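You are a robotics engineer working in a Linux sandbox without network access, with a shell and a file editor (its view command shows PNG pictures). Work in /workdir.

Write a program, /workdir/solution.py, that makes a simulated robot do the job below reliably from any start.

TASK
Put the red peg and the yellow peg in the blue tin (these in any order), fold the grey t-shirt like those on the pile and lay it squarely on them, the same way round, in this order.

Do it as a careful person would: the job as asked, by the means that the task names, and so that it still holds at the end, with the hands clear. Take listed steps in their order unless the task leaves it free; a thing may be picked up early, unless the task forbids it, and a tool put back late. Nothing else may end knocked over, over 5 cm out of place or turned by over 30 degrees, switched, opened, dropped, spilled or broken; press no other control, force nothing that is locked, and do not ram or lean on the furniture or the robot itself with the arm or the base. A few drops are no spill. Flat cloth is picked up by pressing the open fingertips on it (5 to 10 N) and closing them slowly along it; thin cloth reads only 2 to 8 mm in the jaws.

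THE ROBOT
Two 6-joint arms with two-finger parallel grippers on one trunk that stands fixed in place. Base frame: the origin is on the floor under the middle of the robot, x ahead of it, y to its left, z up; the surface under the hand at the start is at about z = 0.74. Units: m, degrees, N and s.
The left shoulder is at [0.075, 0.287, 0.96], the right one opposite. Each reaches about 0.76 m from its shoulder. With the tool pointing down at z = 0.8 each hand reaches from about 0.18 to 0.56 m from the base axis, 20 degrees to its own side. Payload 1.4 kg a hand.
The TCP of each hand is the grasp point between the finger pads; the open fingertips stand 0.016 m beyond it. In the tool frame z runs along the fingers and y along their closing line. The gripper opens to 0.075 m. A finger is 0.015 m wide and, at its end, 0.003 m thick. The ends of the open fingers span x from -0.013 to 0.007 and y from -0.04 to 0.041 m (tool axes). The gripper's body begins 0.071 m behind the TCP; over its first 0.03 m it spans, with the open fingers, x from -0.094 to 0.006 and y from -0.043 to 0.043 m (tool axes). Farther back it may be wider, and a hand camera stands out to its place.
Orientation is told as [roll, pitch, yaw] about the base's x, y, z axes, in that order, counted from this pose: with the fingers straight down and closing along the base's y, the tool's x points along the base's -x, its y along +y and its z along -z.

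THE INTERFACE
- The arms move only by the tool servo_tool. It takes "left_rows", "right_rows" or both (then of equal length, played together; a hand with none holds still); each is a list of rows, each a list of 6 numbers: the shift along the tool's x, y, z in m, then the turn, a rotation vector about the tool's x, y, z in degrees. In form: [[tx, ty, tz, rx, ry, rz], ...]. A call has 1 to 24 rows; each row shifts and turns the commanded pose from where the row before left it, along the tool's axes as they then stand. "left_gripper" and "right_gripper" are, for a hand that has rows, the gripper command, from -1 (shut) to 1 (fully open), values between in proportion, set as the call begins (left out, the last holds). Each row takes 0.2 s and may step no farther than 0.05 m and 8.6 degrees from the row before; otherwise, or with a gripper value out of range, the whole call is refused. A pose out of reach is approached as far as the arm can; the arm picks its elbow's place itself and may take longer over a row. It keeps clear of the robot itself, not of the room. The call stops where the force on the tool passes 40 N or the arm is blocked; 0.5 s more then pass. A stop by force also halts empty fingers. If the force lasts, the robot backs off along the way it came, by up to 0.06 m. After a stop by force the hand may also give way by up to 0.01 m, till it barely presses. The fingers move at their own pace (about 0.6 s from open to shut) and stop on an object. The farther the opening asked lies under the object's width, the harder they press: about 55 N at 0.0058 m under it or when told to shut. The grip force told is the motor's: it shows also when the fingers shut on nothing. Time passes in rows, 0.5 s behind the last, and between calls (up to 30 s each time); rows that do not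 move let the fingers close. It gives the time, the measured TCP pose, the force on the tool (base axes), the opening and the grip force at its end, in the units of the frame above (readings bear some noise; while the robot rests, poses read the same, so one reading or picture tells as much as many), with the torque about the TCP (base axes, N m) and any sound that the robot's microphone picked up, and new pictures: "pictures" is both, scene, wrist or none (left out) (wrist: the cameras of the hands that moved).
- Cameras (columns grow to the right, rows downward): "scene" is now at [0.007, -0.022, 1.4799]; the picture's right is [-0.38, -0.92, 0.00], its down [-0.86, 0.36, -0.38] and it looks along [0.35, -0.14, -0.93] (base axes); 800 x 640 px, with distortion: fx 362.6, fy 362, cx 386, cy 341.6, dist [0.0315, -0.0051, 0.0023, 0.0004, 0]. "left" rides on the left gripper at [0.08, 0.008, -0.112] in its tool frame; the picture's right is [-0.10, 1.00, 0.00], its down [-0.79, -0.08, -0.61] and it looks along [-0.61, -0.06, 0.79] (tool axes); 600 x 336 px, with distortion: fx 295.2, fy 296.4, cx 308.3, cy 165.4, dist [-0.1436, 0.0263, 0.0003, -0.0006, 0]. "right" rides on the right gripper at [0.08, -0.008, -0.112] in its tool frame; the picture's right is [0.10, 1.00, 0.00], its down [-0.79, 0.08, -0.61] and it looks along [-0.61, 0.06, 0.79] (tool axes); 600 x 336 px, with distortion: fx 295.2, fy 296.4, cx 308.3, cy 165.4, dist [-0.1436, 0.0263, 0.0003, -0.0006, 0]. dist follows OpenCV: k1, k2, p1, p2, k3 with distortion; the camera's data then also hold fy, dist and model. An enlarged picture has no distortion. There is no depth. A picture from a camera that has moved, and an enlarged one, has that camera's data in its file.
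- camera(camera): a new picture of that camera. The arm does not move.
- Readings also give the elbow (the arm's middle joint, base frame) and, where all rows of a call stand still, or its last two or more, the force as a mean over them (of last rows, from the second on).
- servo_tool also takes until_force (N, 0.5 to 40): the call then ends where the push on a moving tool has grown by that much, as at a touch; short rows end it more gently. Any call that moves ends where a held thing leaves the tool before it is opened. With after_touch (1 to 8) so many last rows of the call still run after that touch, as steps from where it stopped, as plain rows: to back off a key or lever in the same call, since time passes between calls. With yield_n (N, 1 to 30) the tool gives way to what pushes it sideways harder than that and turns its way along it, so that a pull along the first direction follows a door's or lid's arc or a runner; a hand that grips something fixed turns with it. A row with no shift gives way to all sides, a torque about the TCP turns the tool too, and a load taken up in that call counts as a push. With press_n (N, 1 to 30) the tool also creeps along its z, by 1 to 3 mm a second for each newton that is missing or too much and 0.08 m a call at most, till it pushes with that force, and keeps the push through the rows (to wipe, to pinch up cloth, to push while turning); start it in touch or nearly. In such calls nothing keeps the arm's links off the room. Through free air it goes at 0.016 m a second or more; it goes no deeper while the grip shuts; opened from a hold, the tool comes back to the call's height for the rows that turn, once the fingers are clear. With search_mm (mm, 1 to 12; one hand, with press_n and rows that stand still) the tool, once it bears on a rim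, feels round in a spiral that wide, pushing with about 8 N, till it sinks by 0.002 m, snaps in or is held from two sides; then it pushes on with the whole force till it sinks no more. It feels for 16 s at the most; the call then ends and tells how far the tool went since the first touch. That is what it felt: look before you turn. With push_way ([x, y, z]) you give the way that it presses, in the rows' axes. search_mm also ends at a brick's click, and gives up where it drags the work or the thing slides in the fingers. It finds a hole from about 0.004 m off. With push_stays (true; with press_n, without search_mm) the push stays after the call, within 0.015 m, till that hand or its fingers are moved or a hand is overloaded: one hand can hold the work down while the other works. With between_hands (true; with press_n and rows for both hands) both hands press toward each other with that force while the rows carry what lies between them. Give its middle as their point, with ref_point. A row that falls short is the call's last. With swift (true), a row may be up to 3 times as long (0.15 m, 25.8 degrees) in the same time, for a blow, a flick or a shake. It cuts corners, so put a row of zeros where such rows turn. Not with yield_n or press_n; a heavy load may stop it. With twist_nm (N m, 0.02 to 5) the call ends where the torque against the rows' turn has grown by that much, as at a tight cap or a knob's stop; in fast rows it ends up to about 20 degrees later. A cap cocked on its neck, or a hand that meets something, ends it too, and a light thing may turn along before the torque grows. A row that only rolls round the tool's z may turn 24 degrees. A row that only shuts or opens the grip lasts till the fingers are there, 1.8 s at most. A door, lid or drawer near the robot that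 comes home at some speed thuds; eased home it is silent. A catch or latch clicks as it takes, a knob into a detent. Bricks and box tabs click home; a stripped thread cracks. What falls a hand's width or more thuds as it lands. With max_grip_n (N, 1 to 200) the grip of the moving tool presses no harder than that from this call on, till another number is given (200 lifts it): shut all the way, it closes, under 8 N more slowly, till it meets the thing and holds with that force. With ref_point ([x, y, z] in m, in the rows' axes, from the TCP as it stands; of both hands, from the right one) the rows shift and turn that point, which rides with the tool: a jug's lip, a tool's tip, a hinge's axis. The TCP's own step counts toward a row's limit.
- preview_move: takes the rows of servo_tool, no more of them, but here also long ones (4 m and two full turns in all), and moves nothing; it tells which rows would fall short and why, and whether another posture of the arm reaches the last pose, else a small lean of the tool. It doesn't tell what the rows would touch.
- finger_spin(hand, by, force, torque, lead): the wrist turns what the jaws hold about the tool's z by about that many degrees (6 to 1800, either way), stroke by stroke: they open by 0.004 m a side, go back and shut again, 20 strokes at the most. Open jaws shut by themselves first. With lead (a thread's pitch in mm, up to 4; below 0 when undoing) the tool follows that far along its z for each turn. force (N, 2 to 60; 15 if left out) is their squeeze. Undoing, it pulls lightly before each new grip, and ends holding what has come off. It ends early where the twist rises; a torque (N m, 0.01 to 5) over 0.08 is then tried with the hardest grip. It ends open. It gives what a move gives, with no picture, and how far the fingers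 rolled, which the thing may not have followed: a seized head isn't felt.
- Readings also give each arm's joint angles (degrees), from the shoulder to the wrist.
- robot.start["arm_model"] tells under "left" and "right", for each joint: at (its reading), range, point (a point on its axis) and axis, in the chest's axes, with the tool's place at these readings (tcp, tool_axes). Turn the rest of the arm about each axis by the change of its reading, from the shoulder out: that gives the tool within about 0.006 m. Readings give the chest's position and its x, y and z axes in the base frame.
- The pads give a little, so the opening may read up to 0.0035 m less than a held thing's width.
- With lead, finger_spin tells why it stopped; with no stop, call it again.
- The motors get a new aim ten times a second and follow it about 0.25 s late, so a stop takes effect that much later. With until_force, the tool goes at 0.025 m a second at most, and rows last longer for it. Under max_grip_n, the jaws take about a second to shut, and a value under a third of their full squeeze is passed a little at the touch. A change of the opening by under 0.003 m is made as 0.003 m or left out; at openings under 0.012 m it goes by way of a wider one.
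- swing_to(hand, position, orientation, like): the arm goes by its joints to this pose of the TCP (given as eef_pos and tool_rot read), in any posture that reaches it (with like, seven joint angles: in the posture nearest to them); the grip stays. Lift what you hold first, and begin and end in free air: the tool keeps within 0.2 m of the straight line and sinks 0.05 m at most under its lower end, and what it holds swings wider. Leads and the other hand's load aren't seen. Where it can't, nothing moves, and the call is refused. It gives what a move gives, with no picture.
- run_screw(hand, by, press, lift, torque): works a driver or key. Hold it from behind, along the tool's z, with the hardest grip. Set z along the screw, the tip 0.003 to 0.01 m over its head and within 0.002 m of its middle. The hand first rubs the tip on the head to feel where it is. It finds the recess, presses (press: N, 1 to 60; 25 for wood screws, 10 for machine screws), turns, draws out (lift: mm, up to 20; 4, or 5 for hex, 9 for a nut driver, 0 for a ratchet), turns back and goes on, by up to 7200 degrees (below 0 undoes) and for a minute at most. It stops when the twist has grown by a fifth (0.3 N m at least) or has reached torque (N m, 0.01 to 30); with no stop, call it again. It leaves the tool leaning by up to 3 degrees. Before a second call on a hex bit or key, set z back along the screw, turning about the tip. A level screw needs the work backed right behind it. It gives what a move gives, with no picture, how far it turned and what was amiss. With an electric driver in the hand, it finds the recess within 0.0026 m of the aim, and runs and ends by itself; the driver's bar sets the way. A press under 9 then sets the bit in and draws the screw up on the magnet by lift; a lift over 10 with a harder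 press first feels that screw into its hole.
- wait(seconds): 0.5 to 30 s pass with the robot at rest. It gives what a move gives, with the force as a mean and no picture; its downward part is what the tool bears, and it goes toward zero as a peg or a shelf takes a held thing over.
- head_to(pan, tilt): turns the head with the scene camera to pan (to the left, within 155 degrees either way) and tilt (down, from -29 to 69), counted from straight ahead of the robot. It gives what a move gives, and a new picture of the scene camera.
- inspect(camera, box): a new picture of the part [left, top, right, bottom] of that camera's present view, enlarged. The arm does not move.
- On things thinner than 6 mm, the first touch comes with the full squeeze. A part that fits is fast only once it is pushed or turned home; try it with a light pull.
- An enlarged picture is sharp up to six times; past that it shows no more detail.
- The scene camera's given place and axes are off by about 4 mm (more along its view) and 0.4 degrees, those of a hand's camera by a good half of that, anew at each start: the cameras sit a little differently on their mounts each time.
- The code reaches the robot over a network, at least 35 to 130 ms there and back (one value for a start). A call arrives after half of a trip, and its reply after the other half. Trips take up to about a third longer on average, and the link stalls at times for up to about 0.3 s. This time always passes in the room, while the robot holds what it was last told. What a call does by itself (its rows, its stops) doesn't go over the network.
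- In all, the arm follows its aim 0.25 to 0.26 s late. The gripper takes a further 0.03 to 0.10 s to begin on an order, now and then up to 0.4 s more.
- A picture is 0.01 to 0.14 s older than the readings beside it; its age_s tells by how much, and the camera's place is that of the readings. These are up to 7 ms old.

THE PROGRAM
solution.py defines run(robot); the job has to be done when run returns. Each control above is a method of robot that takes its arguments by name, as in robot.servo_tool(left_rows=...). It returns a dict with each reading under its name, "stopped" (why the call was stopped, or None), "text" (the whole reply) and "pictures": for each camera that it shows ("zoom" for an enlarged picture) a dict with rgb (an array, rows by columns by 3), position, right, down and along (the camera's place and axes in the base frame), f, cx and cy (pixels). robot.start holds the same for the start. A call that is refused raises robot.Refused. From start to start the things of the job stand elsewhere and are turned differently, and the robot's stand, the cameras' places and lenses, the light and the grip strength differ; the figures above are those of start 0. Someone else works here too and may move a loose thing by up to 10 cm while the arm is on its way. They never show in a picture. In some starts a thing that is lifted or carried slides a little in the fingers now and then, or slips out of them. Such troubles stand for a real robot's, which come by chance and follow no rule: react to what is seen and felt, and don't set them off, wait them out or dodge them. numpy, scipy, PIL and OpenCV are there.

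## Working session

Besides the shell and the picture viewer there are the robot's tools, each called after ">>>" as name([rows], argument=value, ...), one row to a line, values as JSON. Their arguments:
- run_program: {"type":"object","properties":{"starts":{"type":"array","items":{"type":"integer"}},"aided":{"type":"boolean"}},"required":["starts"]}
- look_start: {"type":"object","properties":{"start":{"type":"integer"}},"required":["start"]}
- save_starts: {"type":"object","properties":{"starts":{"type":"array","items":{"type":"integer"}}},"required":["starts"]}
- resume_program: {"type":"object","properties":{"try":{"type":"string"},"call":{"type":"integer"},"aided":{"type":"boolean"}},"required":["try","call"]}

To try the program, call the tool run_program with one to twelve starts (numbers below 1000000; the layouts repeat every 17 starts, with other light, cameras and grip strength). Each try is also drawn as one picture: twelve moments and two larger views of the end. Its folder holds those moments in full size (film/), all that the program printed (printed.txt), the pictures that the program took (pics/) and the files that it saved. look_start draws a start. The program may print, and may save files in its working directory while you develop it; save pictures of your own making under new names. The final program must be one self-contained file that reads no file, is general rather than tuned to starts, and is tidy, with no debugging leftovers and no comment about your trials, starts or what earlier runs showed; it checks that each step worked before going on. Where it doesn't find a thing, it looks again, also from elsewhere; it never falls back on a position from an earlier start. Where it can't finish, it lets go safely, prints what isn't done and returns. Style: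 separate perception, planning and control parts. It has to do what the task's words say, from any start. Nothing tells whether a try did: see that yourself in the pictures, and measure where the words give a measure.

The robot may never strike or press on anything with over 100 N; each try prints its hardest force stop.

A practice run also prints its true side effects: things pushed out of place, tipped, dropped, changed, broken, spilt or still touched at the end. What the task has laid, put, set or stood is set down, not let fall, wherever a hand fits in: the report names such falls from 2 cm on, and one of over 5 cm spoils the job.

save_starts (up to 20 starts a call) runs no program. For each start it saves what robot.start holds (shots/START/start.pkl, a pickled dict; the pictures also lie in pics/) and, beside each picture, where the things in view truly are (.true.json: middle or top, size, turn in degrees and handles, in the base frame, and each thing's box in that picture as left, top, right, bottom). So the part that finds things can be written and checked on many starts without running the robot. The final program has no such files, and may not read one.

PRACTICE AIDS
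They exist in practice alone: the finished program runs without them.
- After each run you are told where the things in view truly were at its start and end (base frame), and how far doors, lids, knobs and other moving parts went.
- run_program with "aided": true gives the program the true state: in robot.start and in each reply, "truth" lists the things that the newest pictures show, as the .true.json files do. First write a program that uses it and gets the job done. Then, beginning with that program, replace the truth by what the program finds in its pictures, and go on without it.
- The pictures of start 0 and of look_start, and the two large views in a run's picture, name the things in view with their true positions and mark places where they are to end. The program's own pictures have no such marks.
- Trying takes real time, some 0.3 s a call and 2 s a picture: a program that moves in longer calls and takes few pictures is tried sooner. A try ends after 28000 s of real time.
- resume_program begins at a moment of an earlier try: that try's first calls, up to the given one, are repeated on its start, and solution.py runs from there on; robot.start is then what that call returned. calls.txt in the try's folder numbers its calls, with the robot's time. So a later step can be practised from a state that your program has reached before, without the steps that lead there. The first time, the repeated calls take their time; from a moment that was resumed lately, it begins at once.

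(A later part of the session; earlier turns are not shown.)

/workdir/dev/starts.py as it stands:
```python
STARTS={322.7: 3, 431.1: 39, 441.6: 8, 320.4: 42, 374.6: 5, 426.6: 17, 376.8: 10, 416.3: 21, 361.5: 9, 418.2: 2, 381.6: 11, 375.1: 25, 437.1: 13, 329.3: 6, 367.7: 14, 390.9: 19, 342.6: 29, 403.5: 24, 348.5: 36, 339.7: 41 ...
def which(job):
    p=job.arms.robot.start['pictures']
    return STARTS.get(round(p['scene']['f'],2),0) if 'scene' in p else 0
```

View /workdir/tmp/a.png

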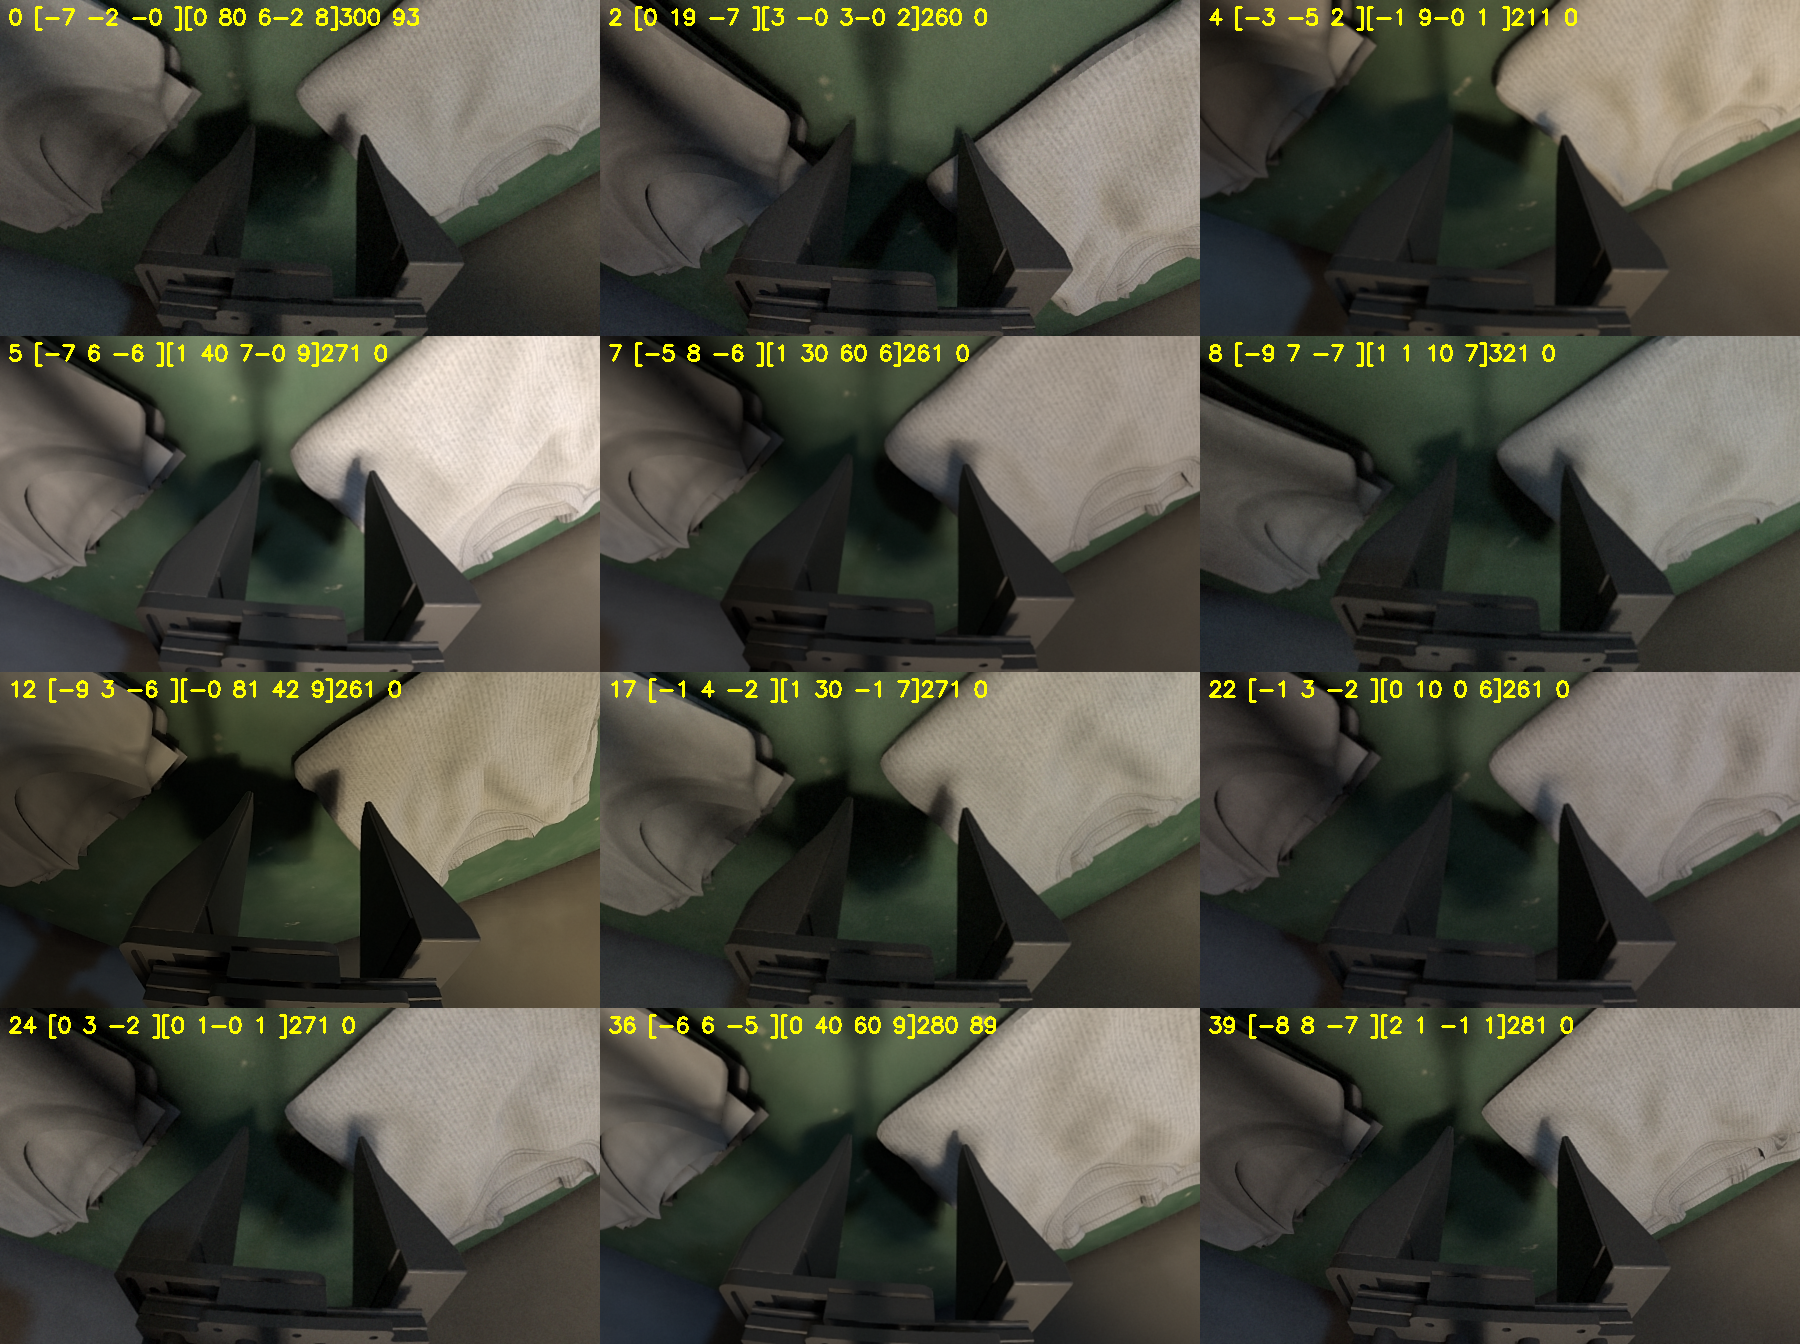

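```bash
cd /workdir && grep -A22 "^== 7" runs/050_start2/log.txt | grep -v " T " | cut -c1-170; grep -A8 "^== 7" runs/050_start5/log.txt | grep -v " T " | cut -c1-170
```

```text
== 7 lay it squarely on the pile; after call 186; tin=Box([0.7574 0.1255],-13.0,[0.104 0.094]) shirt=Frame([ 0.2633 -0.0468],-4.1) bundle=Box([ 0.6992 -0.2931],0.5,[0.240
187    0.0 inspe pic:zoom 
   > find_overhang: 0.3187480901454105
188    0.0 inspe pic:zoom 
   > find_shirt: Outline(area 0.0507)
   > fit_box: Box([ 0.6992 -0.293 ],0.5,[0.2406 0.2109])
189  317.1 servo r23 [ 0.597 -0.393  0.799] [-49.   9.   7.] F[-2. -0.  1.] w54.6 g0 
      d r[ 2. -5.  4.]
190    0.0 camer pic:right 
   > fit [ 0. 19. -7.] [ 3.  -0.3 -0.2] 26 0.0
PRINT While trying to lay it squarely on the pile: the shirt is not where it was seen.
191  318.1 servo r1 [ 0.607 -0.395  0.797] [-49.  11.   8.] F[-10.   2.   3.] w39.5 g1 
192  319.5 servo r4 [ 0.596 -0.394  0.858] [-49.  14.  11.] F[ 4. -2.  1.] w39.5 g0 
      d r[-10.   2.  -6.]
193  324.5 servo r22 [ 0.073 -0.575  0.961] [-88.  11.   2.] F[ 0.  0. -1.] w39.5 g0 
      d r[ 3. -5. -4.]
194    0.0 inspe pic:zoom 
   > find_overhang: 0.31935636975909515
195    0.0 inspe pic:zoom 
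   > find_shirt: Outline(area 0.0507)
   > fit_box: Box([ 0.6992 -0.293 ],0.5,[0.2406 0.2109])
196  330.4 servo r23 [ 0.585 -0.377  0.795] [-47.   9.   7.] F[-4.  1. -1.] w54.6 g0 
      d r[-9.  9.  0.]
== 7 lay it squarely on the pile; after call 183; tin=Box([0.5679 0.1883],-6.8,[0.104 0.094]) shirt=Frame([ 0.2302 -0.0461],-0.6) bundle=Box([ 0.6718 -0.3449],0.8,[0.243 
184    0.0 inspe pic:zoom 
   > find_overhang: 0.3355951367625856
185    0.0 inspe pic:zoom 
   > find_shirt: Outline(area 0.0531)
   > fit_box: Box([ 0.6718 -0.3449],0.8,[0.2429 0.2193])
186  326.1 servo r23 [ 0.559 -0.437  0.789] [-47.   8.   6.] F[ 5. -2. -0.] w55.0 g0 
      d r[-8.  1. -5.]
187    0.0 camer pic:right 
```

```bash
cd /workdir; ls; ls dev; wc -l src/*.py; cat dev/mk.sh; cat dev/cfg_plain.py; ls runs | tail -15
```

```text
__pycache__
dev
pics
runs
shots
solution.py
src
src_A
src_A2
src_B
src_B2
src_B3
src_B4
src_B5
src_B6
src_B7
src_B8
start0
tmp
aside.py
cal.py
cal2.py
cal3.py
cfg.py
cfg_flip.py
cfg_peg.py
cfg_plain.py
cfg_track.py
cuffs.py
dry.py
exp.py
exp_b.py
fitarm.py
fitmap.py
flips.py
foldu.py
handcases.py
handfit.py
handfit2.py
hang.py
heights.py
holds.py
hook.py
kin0.py
laid.py
laidu.py
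lib.py
lifted.py
list.py
mid.py
mk.sh
mkstarts.py
necks.py
parts.py
peeks.py
pegs.py
pinches.py
score.py
seq.py
shirts.py
show.py
side.py
smoke.py
stages.py
starts.py
sub.py
surv.py
t1.py
t2.py
t3.py
t4.py
t5.py
t6.py
t7.py
tinfit.py
tins.py
topv.py
trail.py
trail2.py
util.py
widths.py
  194 src/1_base.py
  505 src/2_see.py
  545 src/3_plan.py
  211 src/4_act.py
  311 src/5_job.py
 1766 total
cd /workdir
if [ "$1" = final ]; then cat src/[1-5]_*.py > solution.py; else cat src/[1-5]_*.py dev/starts.py dev/cfg.py dev/hook.py > solution.py; fi
python -m py_compile solution.py

TRACE="find_shirt find_flat_shirt find_half_folded_shirt find_lifted_shirt find_held_fold dragged_spots fit_box find_pile find_hem find_far_fold plan_work_place tin_from_hand peg_in_hand find_overhang"
WATCH=("grey t-shirt","folded grey t-shirt")
STEPS=range(8)
V={}
ORDER=[0,12,39,8, 4,22,36,7, 5,17,2,24]
def SETUP(job): pass
def FINISH(job): job.pile and job.eyes.close_up(job.pile.origin,0.28)
def plain(v):
    if isinstance(v,dict): return {k:plain(x) for k,x in v.items()}
    if isinstance(v,Frame): return (*np.round(v.origin,4).tolist(),round(float(v.yaw),2))
    if isinstance(v,Pose): return (*np.round(v.tip,4).tolist(),*np.round(v.angles,1).tolist())
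    if isinstance(v,np.ndarray): return np.round(v,4).tolist()
    if isinstance(v,(tuple,list)): return [plain(x) for x in v]
    if isinstance(v,(np.floating,float)): return round(float(v),4)
    return v
def NOTE(name,**info): log("NOTE",repr(dict(name=name,**plain(info))))
def PEEK(job,name,place,radius,info):
    job.eyes.close_up(place,radius); n=job.arms.robot.n
    log("PEEK",repr(dict(name=name,call=n,**plain(info),pose={h:plain(job.arms.pose(h)) for h in SIDE},w={h:job.arms.opening(h) for h in SIDE})))
def PEGPEEK(*a): pass
052_start12
052_start16
052_start3
053_start1
053_start11
053_start15
053_start16
053_start19
053_start2
053_start22
053_start3
053_start4
053_start6
053_start8
053_start9
```

```bash
cd /workdir; cat src/1_base.py src/2_see.py
```

```text
"""Put two pegs in a tin, fold a t-shirt like those on a pile and lay it on the pile.

The shirt lies face down with its collar away from the robot. Its sides are folded in and its
shoulders are folded over onto its hem, which leaves it face up. It is then turned round on the
table, slid beside the pile and drawn onto the pile by one corner.

Lengths are in m, angles in degrees and forces in N. A garment's own frame has u towards the
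collar and v to the left of that.
"""
import re
from contextlib import suppress
from dataclasses import dataclass

import cv2
import numpy as np
from scipy import ndimage
from scipy.optimize import least_squares
from scipy.spatial.transform import Rotation

# ======================================================================================
# The things and the robot
# ======================================================================================

TABLE = 0.74
LAYER = 0.003                              # one thickness of the shirt
PEG_SIZE = np.array([0.076, 0.02, 0.016])
TIN_INSIDE = np.array([0.104, 0.094])
TIN_WALL, TIN_FLOOR, TIN_RIM = 0.003, 0.744, 0.775
FOLDED_SIZE = np.array([0.244, 0.215])
HALF_WIDTH = 0.103                         # of the strip that the folded sides leave; it spreads a little
PILE_TOP = 0.781
# The left half of the flat shirt, from the hem's corner round the sleeve to the collar.
HALF_SHIRT = np.array([(0, 0.182), (0.288, 0.182), (0.276, 0.216), (0.376, 0.279),
                       (0.386, 0.273), (0.444, 0.169), (0.481, 0.073), (0.495, 0.057),
                       (0.481, 0.03), (0.477, 0)])
SHIRT_LENGTH = HALF_SHIRT[:, 0].max()
STRIP_SIZE = np.array([HALF_SHIRT[-1, 0], 2 * HALF_WIDTH])

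SIDE = {"left": 1, "right": -1}
OTHER = {"left": "right", "right": "left"}
SHOULDER = {hand: np.array([0.06, 0.3 * side, 0.96]) for hand, side in SIDE.items()}
PLATE_FRONT, PLATE_TOP, PLATE_HALF_WIDTH = 0.165, 0.877, 0.49    # the space kept round the arms' plate
FULL_OPENING = 0.075
FINGERTIP = np.array([-0.003, 0, 0.016])   # in the tool frame
TOOL_DOWN = np.diag([-1.0, 1.0, -1.0])


class Setback(Exception):
    """A step did not work."""


class Slip(Setback):
    """Cloth has slipped out of a hand."""


# ======================================================================================
# Geometry
# ======================================================================================

def wrap(angle, period=360):
    return (angle + period / 2) % period - period / 2


def heading(vector):
    return float(np.degrees(np.arctan2(vector[1], vector[0])))


def direction(angle):
    return np.array([np.cos(np.radians(angle)), np.sin(np.radians(angle))])


def distance(a, b):
    """Distance between two points, seen from above."""
    return float(np.hypot(a[0] - b[0], a[1] - b[1]))


def at_height(points, z):
    points = np.asarray(points, float)[..., :2]
    return np.concatenate([points, np.full(points.shape[:-1] + (1,), z)], axis=-1)


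def signed_distance(polygon, points):
    """Distances of points from a polygon's outline, negative inside it."""
    edges = np.roll(polygon, -1, axis=0) - polygon
    spokes = np.reshape(points, (-1, 1, 2)) - polygon
    along = np.clip((spokes * edges).sum(-1) / ((edges ** 2).sum(-1) + 1e-18), 0, 1)
    gaps = np.linalg.norm(spokes - along[..., None] * edges, axis=-1).min(axis=1)
    straddles = (spokes[..., 1] < 0) != (spokes[..., 1] < edges[:, 1])
    leftward = edges[:, 0] * spokes[..., 1] > edges[:, 1] * spokes[..., 0]
    inside = (straddles & (leftward == (edges[:, 1] > 0))).sum(axis=1) % 2 == 1
    return np.where(inside, -gaps, gaps)


def along_sides(polygon, spacing=0.003):
    """Points all round a polygon."""
    return np.vstack([np.linspace(a, b, 1 + int(distance(a, b) / spacing), endpoint=False)
                      for a, b in zip(polygon, np.roll(polygon, -1, axis=0))])


def robust_fit(misfit, guess, spread, scales):
    """Parameters within about spread of guess that make most of misfit's values small."""
    guess, spread = np.asarray(guess, float), np.asarray(spread, float)
    step = np.zeros(len(guess))
    for scale in scales:
        def residuals(step):
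            errors = misfit(guess + step * spread) / scale
            return np.r_[0.6 * np.sign(errors) * np.sqrt(np.log1p(errors ** 2)), step]
        step = least_squares(residuals, step, xtol=1e-4, ftol=1e-4, max_nfev=40).x
    return guess + step * spread


@dataclass(frozen=True)
class Frame:
    """A place and a direction on the table."""
    origin: np.ndarray
    yaw: float

    @property
    def axes(self):
        return np.array([direction(self.yaw), direction(self.yaw + 90)])

    def to_base(self, points):
        return self.origin + np.asarray(points, float) @ self.axes

    def to_own(self, points):
        return (np.asarray(points, float)[..., :2] - self.origin) @ self.axes.T


@dataclass(frozen=True)
class Box(Frame):
    """A rectangle on the table, with its origin in the middle."""
    size: np.ndarray

    def corner(self, signs):
        return self.to_base(np.multiply(signs, self.size) / 2)

    @property
    def polygon(self):
        return self.corner([(1, 1), (-1, 1), (-1, -1), (1, -1)])


def tool_axes(yaw, tilt=0.0, roll=0.0):
    """The tool's axes. Tilt points the fingers along yaw, roll points them to the left of it."""
    angles = np.stack(np.broadcast_arrays(roll, np.negative(tilt), yaw), axis=-1)
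    return Rotation.from_euler("xyz", angles, degrees=True).as_matrix() @ TOOL_DOWN


def tip_offset(axes):
    """From the TCP to the middle of the fingertips, at the height of their lower edge."""
    return axes @ FINGERTIP - 0.01 * np.abs(axes[..., 2, :1]) * [0, 0, 1]


@dataclass(frozen=True)
class Pose:
    """Where a hand's fingertips are and how its tool is turned."""
    tip: np.ndarray
    axes: np.ndarray

    @property
    def tcp(self):
        return self.tip - tip_offset(self.axes)

    @property
    def angles(self):
        """Yaw, tilt and roll."""
        roll, pitch, yaw = Rotation.from_matrix(self.axes @ TOOL_DOWN).as_euler("xyz", degrees=True)
        return np.array([yaw, -pitch, roll])

    def shifted(self, shift):
        return Pose(self.tip + shift, self.axes)

    def raised(self, height):
        return self.shifted([0, 0, height])

    def turn_to(self, other):
        """The rotation vector, about the tool's axes, that gives the other pose's axes."""
        return Rotation.from_matrix(self.axes.T @ other.axes).as_rotvec(degrees=True)

    def towards(self, other, share):
        turn = Rotation.from_rotvec(self.turn_to(other) * share, degrees=True).as_matrix()
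        return Pose(self.tip + (other.tip - self.tip) * share, self.axes @ turn)


def shirt_polygon(folds):
    """The shirt's outline; folds tells, for each side that is folded in, how wide it is at hem and shoulder."""
    def half(fold):
        if fold is None:
            return HALF_SHIRT
        shoulder = np.interp(fold[1], HALF_SHIRT[:3:-1, 1], HALF_SHIRT[:3:-1, 0])
        return np.vstack([(0, fold[0]), (shoulder, fold[1]), HALF_SHIRT[6:]])

    return np.vstack([half(folds.get("left")), half(folds.get("right"))[-2::-1] * [1, -1]])


# ======================================================================================
# Perception
# ======================================================================================

def disc(radius):
    size = 2 * max(1, int(round(radius))) + 1
    return cv2.getStructuringElement(cv2.MORPH_ELLIPSE, (size, size))


def opened(mask, radius):
    return cv2.morphologyEx(mask.astype(np.uint8), cv2.MORPH_OPEN, disc(radius)) > 0


def closed(mask, radius):
    return cv2.morphologyEx(mask.astype(np.uint8), cv2.MORPH_CLOSE, disc(radius)) > 0


def grown(mask, radius):
    return cv2.dilate(mask.astype(np.uint8), disc(radius)) > 0


def contours(mask, least=30):
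    """The outer contours of a mask's patches of at least so many pixels, largest first."""
    found, _ = cv2.findContours(mask.astype(np.uint8), cv2.RETR_EXTERNAL, cv2.CHAIN_APPROX_NONE)
    found = sorted(found, key=cv2.contourArea, reverse=True)
    return [contour[:, 0] for contour in found if cv2.contourArea(contour) >= least]


def enclosing_box(points):
    """The smallest rectangle round points, with its u along the longer side."""
    centre, size, angle = cv2.minAreaRect(np.float32(points * 1000))
    yaw = angle if size[0] >= size[1] else angle + 90
    return Box(np.array(centre) / 1000, wrap(yaw, 180), np.sort(size)[::-1] / 1000)


class Picture:
    """A camera's picture, with its geometry and with the colours that tell the things apart.

    Colours are ratios between channels and are counted from the green table's, so they hold
    in shadow and under a colour cast.
    """

    def __init__(self, data):
        self.position = np.array(data["position"], float)
        self.axes = np.array([data["right"], data["down"], data["along"]], float)
        self.focal = np.array([data["f"], data.get("fy", data["f"])], float)
        self.centre = np.array([data["cx"], data["cy"]], float)
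        self.lens = np.array(data.get("dist", np.zeros(5)), float)
        smooth = cv2.GaussianBlur(np.float32(data["rgb"]), (0, 0), 1.0)
        red, green, blue = np.moveaxis(np.log(smooth + 6), -1, 0)
        self.shape, self.brightness = red.shape, red
        greenness = green - (red + blue) / 2
        sample = (greenness > 0.15) & (greenness < 0.35) & (red < green)
        if not sample.any():
            sample = np.ones(self.shape, bool)
        greenness, reddish, yellowish = (channel - np.median(channel[sample])
                                         for channel in (greenness, red - green, green - blue))
        self.table = opened((greenness > -0.11) & (reddish < 0.25), 1)
        self.masks = {"red": (reddish > 0.55) & (reddish - 1.3 * yellowish > 0.55),
                      "yellow": (yellowish > 0.3) & (reddish > 0.12) & (greenness > 0.02),
                      "orange": (reddish > 0.33) & (yellowish > 0.03),
                      "blue": (reddish + yellowish < -0.33) & (reddish < 0.03)}

    def project(self, points):
        local = (np.asarray(points, float) - self.position) @ self.axes.T
        x, y = np.moveaxis(local[..., :2] / np.maximum(local[..., 2:], 1e-3), -1, 0)
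        k1, k2, p1, p2, k3 = self.lens
        r2 = np.minimum(x * x + y * y, 3)
        gain = 1 + r2 * (k1 + r2 * (k2 + r2 * k3))
        bent = [x * gain + 2 * p1 * x * y + p2 * (r2 + 2 * x * x),
                y * gain + 2 * p2 * x * y + p1 * (r2 + 2 * y * y)]
        return np.stack(bent, axis=-1) * self.focal + self.centre

    def rays(self, pixels):
        flat = (np.reshape(pixels, (-1, 1, 2)) - self.centre) / self.focal
        return at_height(cv2.undistortPoints(flat, np.eye(3), self.lens)[:, 0], 1) @ self.axes

    def on_level(self, pixels, z):
        """Where the pixels' rays meet the level z."""
        rays = self.rays(pixels)
        reach = (z - self.position[2]) / np.minimum(rays[:, 2:], -0.02)
        return self.position[:2] + rays[:, :2] * reach

    def pixels_per_metre(self, point):
        return self.focal[0] / max((point - self.position) @ self.axes[2], 0.05)

    def sample(self, image, points):
        """An image's values at the pixels of points; zero outside the picture."""
        rows_columns = self.project(points)[:, ::-1].T
        return ndimage.map_coordinates(np.float32(image), rows_columns, order=1)

    def filled(self, pixels):
        mask = np.zeros(self.shape, np.uint8)
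        cv2.fillPoly(mask, [np.int32(pixels)], 1)
        return mask > 0

    def table_top(self):
        """The part of the picture that the table spans, with what lies on it."""
        patches = contours(opened(self.table, 3), least=0.01 * self.table.size)
        if not patches:
            return np.zeros(self.shape, bool)
        return self.filled(cv2.convexHull(np.vstack(patches)))

    def without_border(self, mask, width=4):
        inner = np.zeros(self.shape, bool)
        inner[width:-width, width:-width] = True
        return mask & inner


# ---------------------------------------------------------------------------- pegs and tin

def find_peg(picture, colour, ground=TABLE):
    """The peg of that colour, taken to lie at that height."""
    mask = opened(closed(picture.masks[colour] & picture.table_top(), 4), 1)
    boxes = [enclosing_box(picture.on_level(contour, ground + PEG_SIZE[2] / 2)) for contour in contours(mask)]
    pegs = [box for box in boxes if 0.055 < box.size[0] < 0.125 and 0.008 < box.size[1] < 0.05]
    return min(pegs, key=lambda box: abs(box.size[0] - PEG_SIZE[0]), default=None)


def tin_shell(tin):
    """Points round the tin's foot and rim."""
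    half = TIN_INSIDE / 2 + TIN_WALL
    corner = half - [(0, 0.008), (0.0024, 0.0024), (0.008, 0)]
    ring = tin.to_base(np.vstack([corner * signs for signs in ((1, 1), (1, -1), (-1, 1), (-1, -1))]))
    return np.vstack([at_height(ring, TABLE), at_height(ring, TIN_RIM)])


def silhouette(picture, points):
    pixels = picture.project(points)
    return pixels[cv2.convexHull(np.float32(pixels), returnPoints=False)[:, 0]]


def convex_part(pixels):
    """Those of a patch's border pixels that lie on its convex hull."""
    hull = np.float64(cv2.convexHull(pixels)[:, 0])
    return pixels[signed_distance(hull, pixels) > -2]


def find_tin(picture):
    """The inside of the blue tin, from a picture of the scene camera."""
    best, best_share = None, 0.55
    for contour in contours(closed(opened(picture.masks["blue"], 1), 2), least=150):
        rough = enclosing_box(picture.on_level(contour, (TABLE + TIN_RIM) / 2))
        if not 0.08 < rough.size[1] <= rough.size[0] < 0.19:
            continue
        unit = picture.pixels_per_metre(at_height(rough.origin, TABLE))
        patch = picture.filled(contour)
        if picture.table[grown(patch, 0.015 * unit) & ~grown(patch, 0.005 * unit)].mean() < 0.4:
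            continue
        edge = convex_part(contour)
        edge = edge[::max(1, len(edge) // 100)]

        def misfit(place):
            shell = silhouette(picture, tin_shell(Frame(place[:2], place[2])))
            return signed_distance(shell, edge) / unit + 0.002      # its colour fades before its edge

        for yaw in (-65, -20, 25, 70):
            place = robust_fit(misfit, [*rough.origin, yaw], [0.02, 0.02, 30], (0.006, 0.002))
            share = np.mean(np.exp(-(misfit(place) / 0.004) ** 2))
            if share > best_share:
                best, best_share = Box(place[:2], wrap(place[2], 180), TIN_INSIDE), share
    return best


def peg_is_in_tin(picture, colour, tin):
    """Whether the peg shows within the tin's rim, and nowhere across it."""
    rim = picture.project(at_height(tin.polygon, TIN_RIM))
    unit = picture.pixels_per_metre(at_height(tin.origin, TIN_RIM))
    pixels = np.argwhere(opened(picture.masks[colour], 1))[:, ::-1]
    if not len(pixels):
        return False
    gaps = signed_distance(rim, pixels) / unit
< truncated lines 367-392 >
...ontour[reach > reach.max() - 0.002].mean(axis=0)


def cloth_mask(picture, unit):
    """What is light and without colour on the table."""
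    weight = np.float32(picture.table)
    blur = (int(0.3 * unit) | 1,) * 2
    table_brightness = cv2.blur(picture.brightness * weight, blur) / (cv2.blur(weight, blur) + 1e-6)
    dark = opened(~picture.table & (picture.brightness < table_brightness), 0.012 * unit)
    coloured = grown(opened(np.any(list(picture.masks.values()), axis=0), 0.002 * unit), 2)
    plate = Box(np.array([PLATE_FRONT - 0.08, 0]), 0, np.array([0.16, 2 * PLATE_HALF_WIDTH]))
    own = picture.filled(picture.project(at_height(along_sides(plate.polygon, 0.05), PLATE_TOP)))
    return picture.table_top() & ~picture.table & ~grown(dark, 2) & ~coloured & ~own


def cloth_outlines(picture, z, without=None, pieces=False):
    """The garments on the table, largest first; with pieces, also such parts of them as are in view."""
    unit = picture.pixels_per_metre(np.array([0.45, -0.2, TABLE]))
    cloth = cloth_mask(picture, unit)
    if without is not None:
        cloth &= ~grown(picture.filled(picture.project(at_height(without.contour, without.z))), 0.002 * unit)
    inner = picture.without_border(np.ones(picture.shape, bool))
    bordering = inner & grown(picture.table, 2) & ~grown(~picture.table_top(), 0.004 * unit)
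    outlines = []
    for contour in contours(opened(cloth, 0.004 * unit), least=(0.001 if pieces else 0.012) * unit ** 2):
        columns, rows = contour[::max(1, int(0.003 * unit))].T
        on_table = bordering[rows, columns]
        if on_table.mean() > (0.05 if pieces else 0.4) and (pieces or inner[rows, columns].all()):
            points = picture.on_level(np.c_[columns, rows], z)
            outlines.append(Outline(points, points[on_table], z))
    return sorted(outlines, key=lambda outline: -outline.area)


def cloth_edges(picture, z):
    """The points where cloth borders on bare table, also where the arms cut it up in the picture."""
    return np.vstack([np.zeros((0, 2))] + [outline.edge for outline in cloth_outlines(picture, z, pieces=True)])


def find_shirt(picture, z=TABLE + LAYER, pile=None):
    """The outline of the shirt, however far it is folded; pile is the pile's outline, once known."""
    return next(iter(cloth_outlines(picture, z, pile)), None)


def folds_made(outline):
    """How many of its three folds the shirt has had."""
    if enclosing_box(outline.contour).size[0] < 0.7 * SHIRT_LENGTH:
        return 3
    return int(np.argmin(np.abs(outline.area - np.array([0.195, 0.145, 0.099]))))


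def share_on(polygon, points):
    """The share of points that lie on the polygon's outline."""
    return np.mean(np.abs(signed_distance(polygon, points)) < 0.007)


EDGE_SCALES = (0.03, 0.01, 0.003)


def find_flat_shirt(picture):
    """The frame at the middle of the flat shirt's hem, and the shirt's outline."""
    polygon, outline = shirt_polygon({}), find_shirt(picture)
    if outline is None:
        return None
    place = robust_fit(lambda p: signed_distance(polygon, Frame(p[:2], p[2]).to_own(outline.edge)),
                       [*(outline.middle - [SHIRT_LENGTH / 2, 0]), 0], [0.1, 0.1, 30], EDGE_SCALES)
    shirt = Frame(place[:2], place[2])
    if share_on(polygon, shirt.to_own(outline.edge)) < 0.4:
        return None
    whole = shirt.to_base(along_sides(polygon))     # the arms' plate may hide the hem
    hidden = whole[np.linalg.norm(whole[:, None] - outline.edge, axis=-1).min(axis=1) > 0.012]
    return shirt, Outline(outline.contour, np.vstack([outline.edge, hidden]), outline.z)


def find_half_folded_shirt(picture, expected):
    """The shirt's frame, its outline, and the v of its left fold at hem and shoulder."""
    outline = find_shirt(picture)
    if outline is None:
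        return None
    place = robust_fit(
        lambda p: signed_distance(shirt_polygon({"left": p[3:]}), Frame(p[:2], p[2]).to_own(outline.edge)),
        [*expected.origin, expected.yaw, HALF_WIDTH, HALF_WIDTH], [0.05, 0.05, 15, 0.02, 0.02], EDGE_SCALES)
    shirt, left_fold = Frame(place[:2], place[2]), place[3:]
    if share_on(shirt_polygon({"left": left_fold}), shirt.to_own(outline.edge)) < 0.4:
        return None
    return shirt, outline, left_fold


def find_lifted_shirt(picture, expected, side, folds):
    """The shirt's frame while the hands hold up that side of it."""
    polygon, points = shirt_polygon(folds), cloth_edges(picture, TABLE + LAYER)
    own = expected.to_own(points)
    points = points[(SIDE[side] * own[:, 1] < 0.09) & (np.abs(signed_distance(polygon, own)) < 0.06)]
    if len(points) < 60:
        return None
    place = robust_fit(lambda p: signed_distance(polygon, Frame(p[:2], p[2]).to_own(points)),
                       [*expected.origin, expected.yaw], [0.03, 0.03, 6], EDGE_SCALES)
    shirt = Frame(place[:2], place[2])
    return shirt if share_on(polygon, shirt.to_own(points)) > 0.5 else None


def find_held_fold(picture, expected, side, folds):
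    """How wide that side is at hem and shoulder, while the hands still hold it."""
    points = cloth_edges(picture, TABLE + 2 * LAYER)
    points = points[np.abs(signed_distance(shirt_polygon(folds), expected.to_own(points))) < 0.04]
    if len(points) < 60:
        return None

    def misfit(p):
        return signed_distance(shirt_polygon({**folds, side: p[3:]}), Frame(p[:2], p[2]).to_own(points))

    place = robust_fit(misfit, [*expected.origin, expected.yaw, *folds[side]], [0.005, 0.005, 1, 0.02, 0.02], EDGE_SCALES[1:])
    return place[3:] if np.mean(np.abs(misfit(place)) < 0.007) > 0.5 else None


def fit_box(outline, yaw, size):
    """The rectangle along an outline; of its ways round, the one most like that yaw and size."""
    rough = enclosing_box(outline.contour)
    ways = ((wrap(rough.yaw - yaw, 180), rough.size), (wrap(rough.yaw + 90 - yaw, 180), rough.size[::-1]))
    turn, _ = min(ways, key=lambda way: (way[0] / 30) ** 2 + (distance(way[1], size) / 0.025) ** 2)
    place = robust_fit(lambda p: signed_distance(Box(p[:2], p[2], p[3:]).polygon, outline.edge),
                       [*outline.middle, yaw + turn, *size], [0.05, 0.05, 20, 0.03, 0.03], (0.03, 0.012, 0.005))
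    return Box(place[:2], place[2], place[3:])


def find_pile(picture, shirt_at):
    """The rectangle and the outline of the pile, which is apart from the shirt being folded."""
    piles = []
    for outline in cloth_outlines(picture, PILE_TOP - 0.008):
        if signed_distance(outline.contour, shirt_at)[0] < 0:
            continue
        box = fit_box(outline, 0, FOLDED_SIZE)
        if np.abs(box.size - FOLDED_SIZE).max() < 0.045 and share_on(box.polygon, outline.edge) > 0.4:
            middle = box.to_base([(FOLDED_SIZE[0] - box.size[0]) / 3, 0])   # its collar end slopes away
            piles.append((Box(middle, box.yaw, FOLDED_SIZE), outline))
    return min(piles, key=lambda pile: distance(pile[0].origin, shirt_at), default=None)


def find_trailing_corner(picture, expected, pull):
    """The corner of a bundle that is being drawn along pull; the hand may hide the rest."""
    points = cloth_edges(picture, TABLE + 2 * LAYER)
    points = points[np.linalg.norm(points - expected, axis=1) < 0.12]
    if len(points) < 20:
        return None
    corner = Outline(points, points, TABLE).extreme(-pull)
    return corner if distance(corner, expected) < 0.08 else None


def find_overhang(picture, pile):
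    """How far the garments on and beside the pile reach beyond its edges."""
    outlines = [outline for outline in cloth_outlines(picture, PILE_TOP) if distance(outline.middle, pile.origin) < 0.45]
    if not any(distance(outline.middle, pile.origin) < 0.2 for outline in outlines):
        return None
    stack = np.vstack([at_height(pile.polygon, z) for z in (TABLE + 0.01, PILE_TOP + 0.015)])
    allowed = picture.on_level(silhouette(picture, stack), PILE_TOP)
    return float(np.percentile(signed_distance(allowed, np.vstack([outline.edge for outline in outlines])), 98))


def find_hem(picture, expected):
    """The frame at the middle of a strip's near end; the hands may hide the rest of the strip."""
    points = cloth_edges(picture, TABLE + 2 * LAYER)
    points = points[(np.abs(expected.to_own(points) - [0.03, 0]) < [0.13, 0.16]).all(axis=1)]
    if len(points) < 40:
        return None

    def misfit(place):
        end = np.array([(0, 0.5), (0, -0.5), (1, -0.5), (1, 0.5)]) * [1, place[3]]
        return signed_distance(end, Frame(place[:2], place[2]).to_own(points))

    nearest = expected.to_base([np.percentile(expected.to_own(points)[:, 0], 15), 0])
    place = robust_fit(misfit, [*nearest, expected.yaw, 0.2], [0.03, 0.03, 6, 0.03], (0.02, 0.006))
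    return Frame(place[:2], place[2]) if np.mean(np.abs(misfit(place)) < 0.01) > 0.5 else None


def find_far_fold(picture, hem):
    """How far from the hem the fold lies on the left and on the right; the hands may hide the rest."""
    points = hem.to_own(cloth_edges(picture, TABLE + 3 * LAYER))
    u, v = points[(np.abs(points - [FOLDED_SIZE[0], 0]) < [0.05, 0.085]).all(axis=1)].T
    if len(u) < 25:
        return None
    return robust_fit(lambda ends: np.interp(-v, [-0.09, 0.09], ends) - u, [np.median(u)] * 2, [0.03] * 2, EDGE_SCALES)


# ---------------------------------------------------------------------------- from a hand

# Where a hand's own fingers show in its camera, as shares of the picture's width and height.
FINGERS_IN_VIEW = np.array([(0.41, 0.33), (0.625, 0.33), (0.83, 0.74), (0.83, 1), (0.2, 1), (0.2, 0.74)])
SHUT_FINGERS_IN_VIEW = np.array([(0.47, 0.35), (0.565, 0.35), (0.71, 0.76), (0.72, 1), (0.31, 1), (0.32, 0.76)])


def seen_from(error, tip, points):
    """Points as the readings place them for a hand that is off by error (shift, then turn)."""
    turn = Rotation.from_rotvec(error[3:], degrees=True).as_matrix()
    return (points - tip - error[:3]) @ turn + tip


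def hand_error(picture, tip, outline, radius):
    """How a hand is truly shifted and turned from its reading, by where its camera shows an outline."""
    near = np.linalg.norm(outline.edge - tip[:2], axis=1) < radius
    points = at_height(outline.edge[near], outline.z)
    table = np.uint8(closed(picture.table, 2))
    gaps = cv2.distanceTransform(table, cv2.DIST_L2, 5) - cv2.distanceTransform(1 - table, cv2.DIST_L2, 5)
    gaps = cv2.GaussianBlur(np.float64(gaps), (0, 0), 1.5)
    in_view = picture.without_border(~picture.filled(FINGERS_IN_VIEW * picture.shape[::-1]), 12)
    points = points[picture.sample(in_view, points) > 0.5]
    if len(points) < 8:
        return None

    def misfit(error):
        pixels = picture.project(seen_from(error, tip, points))
        return ndimage.map_coordinates(gaps, pixels[:, ::-1].T, order=1, mode="nearest")

    error = robust_fit(misfit, np.zeros(6), [0.008] * 3 + [3.5] * 3, (50, 20, 10, 5, 2.5))
    trusted = np.mean(np.abs(misfit(error)) < 4) > 0.5 and np.abs(error[:3]).max() < 0.045
    return error if trusted else None


def tin_from_hand(picture, tip, expected):
    """The tin, placed as the readings of the hand whose camera shows it would place it."""
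    blue = closed(opened(picture.masks["blue"], 1), 2)
    hidden = (grown(picture.masks["red"] | picture.masks["yellow"], 3)
              | picture.filled(SHUT_FINGERS_IN_VIEW * picture.shape[::-1]))
    parts = contours(blue & picture.table_top(), least=150)
    if not parts:
        return None
    edge = convex_part(np.vstack(parts))
    rough = picture.on_level((edge.min(axis=0) + edge.max(axis=0)) / 2, (TABLE + TIN_RIM) / 2)[0]
    edge = edge[picture.without_border(~hidden)[edge[:, 1], edge[:, 0]]]
    if len(edge) < 40:
        return None
    edge = edge[::max(1, len(edge) // 150)]

    def misfit(place):
        shell = seen_from(np.r_[0, 0, place[3:], 0], tip, tin_shell(Frame(place[:2], place[2])))
        return signed_distance(silhouette(picture, shell), edge) + 1.5     # the pixels lie inside its edge

    best, best_share = None, 0.5
    for guess in (expected.origin, rough):
        place = robust_fit(misfit, [*guess, expected.yaw, 0, 0, 0],
                           [0.03, 0.03, 10, 0.006, 3, 3], (20, 6, 2))
        share = np.mean(np.abs(misfit(place)) < 2.5)
        if share > best_share:
            best, best_share = Box(place[:2], place[2], TIN_INSIDE), share + 0.1
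    return best


def peg_in_hand(picture, colour, middle, axes):
    """How far the held peg has slid from where it is thought to be, by its end nearer the camera.

    The fingers hide and shade the other end. The axes are the peg's: along, across and up.
    """
    parts = contours(closed(opened(picture.masks[colour], 1), 3), least=100)
    if not parts:
        return 0.0
    rays, underside = picture.rays(np.vstack(parts)), middle - PEG_SIZE[2] / 2 * axes[2]
    points = picture.position + rays * ((underside - picture.position) @ axes[2] / (rays @ axes[2]))[:, None]
    along, across, _ = axes @ (points - underside).T
    along = along[(np.abs(across) < 0.02) & (np.abs(along) < PEG_SIZE[0])]
    return float(np.percentile(along, 1) + PEG_SIZE[0] / 2) if len(along) > 20 else 0.0


class Eyes:
    """Takes the scene camera's pictures, and looks again when a thing is not found."""

    HEAD_POSES = ((-20, 62), (0, 55), (-40, 55))

    def __init__(self, robot):
        self.robot = robot
        self.head = None
        self.overview = None

    def whole(self, head=HEAD_POSES[0]):
        if head == self.head:
            reply = self.robot.camera(camera="scene")
        else:
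            reply = self.robot.head_to(pan=head[0], tilt=head[1])
        self.head, self.overview = head, Picture(reply["pictures"]["scene"])
        return self.overview

    def close_up(self, place, radius):
        if self.head != self.HEAD_POSES[0]:
            self.whole()
        ring = at_height([place[:2] + radius * direction(a) for a in range(0, 360, 30)], TABLE)
        pixels = self.overview.project(ring)
        limit = np.array(self.overview.shape[::-1])
        low = np.clip(pixels.min(axis=0), 0, limit - 60)
        high = np.clip(pixels.max(axis=0), low + 60, limit)
        reply = self.robot.inspect(camera="scene", box=[int(x) for x in (*low, *high)])
        return Picture(reply["pictures"]["zoom"])

    def glance(self, finder, place, radius):
        """What finder makes of a single picture, taken while the hands hold something."""
        return finder(self.close_up(place, radius))

    def pictures(self, place, radius):
        if place is not None:
            yield self.close_up(place, radius)
        for head in self.HEAD_POSES:
            yield self.whole(head)

    def find(self, name, finder, place=None, radius=0.35):
        """What finder makes of the first picture that shows the thing."""
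        for picture in self.pictures(place, radius):
            found = finder(picture)
            if found is not None:
                return found
        raise Setback(f"the {name} was not found")
```

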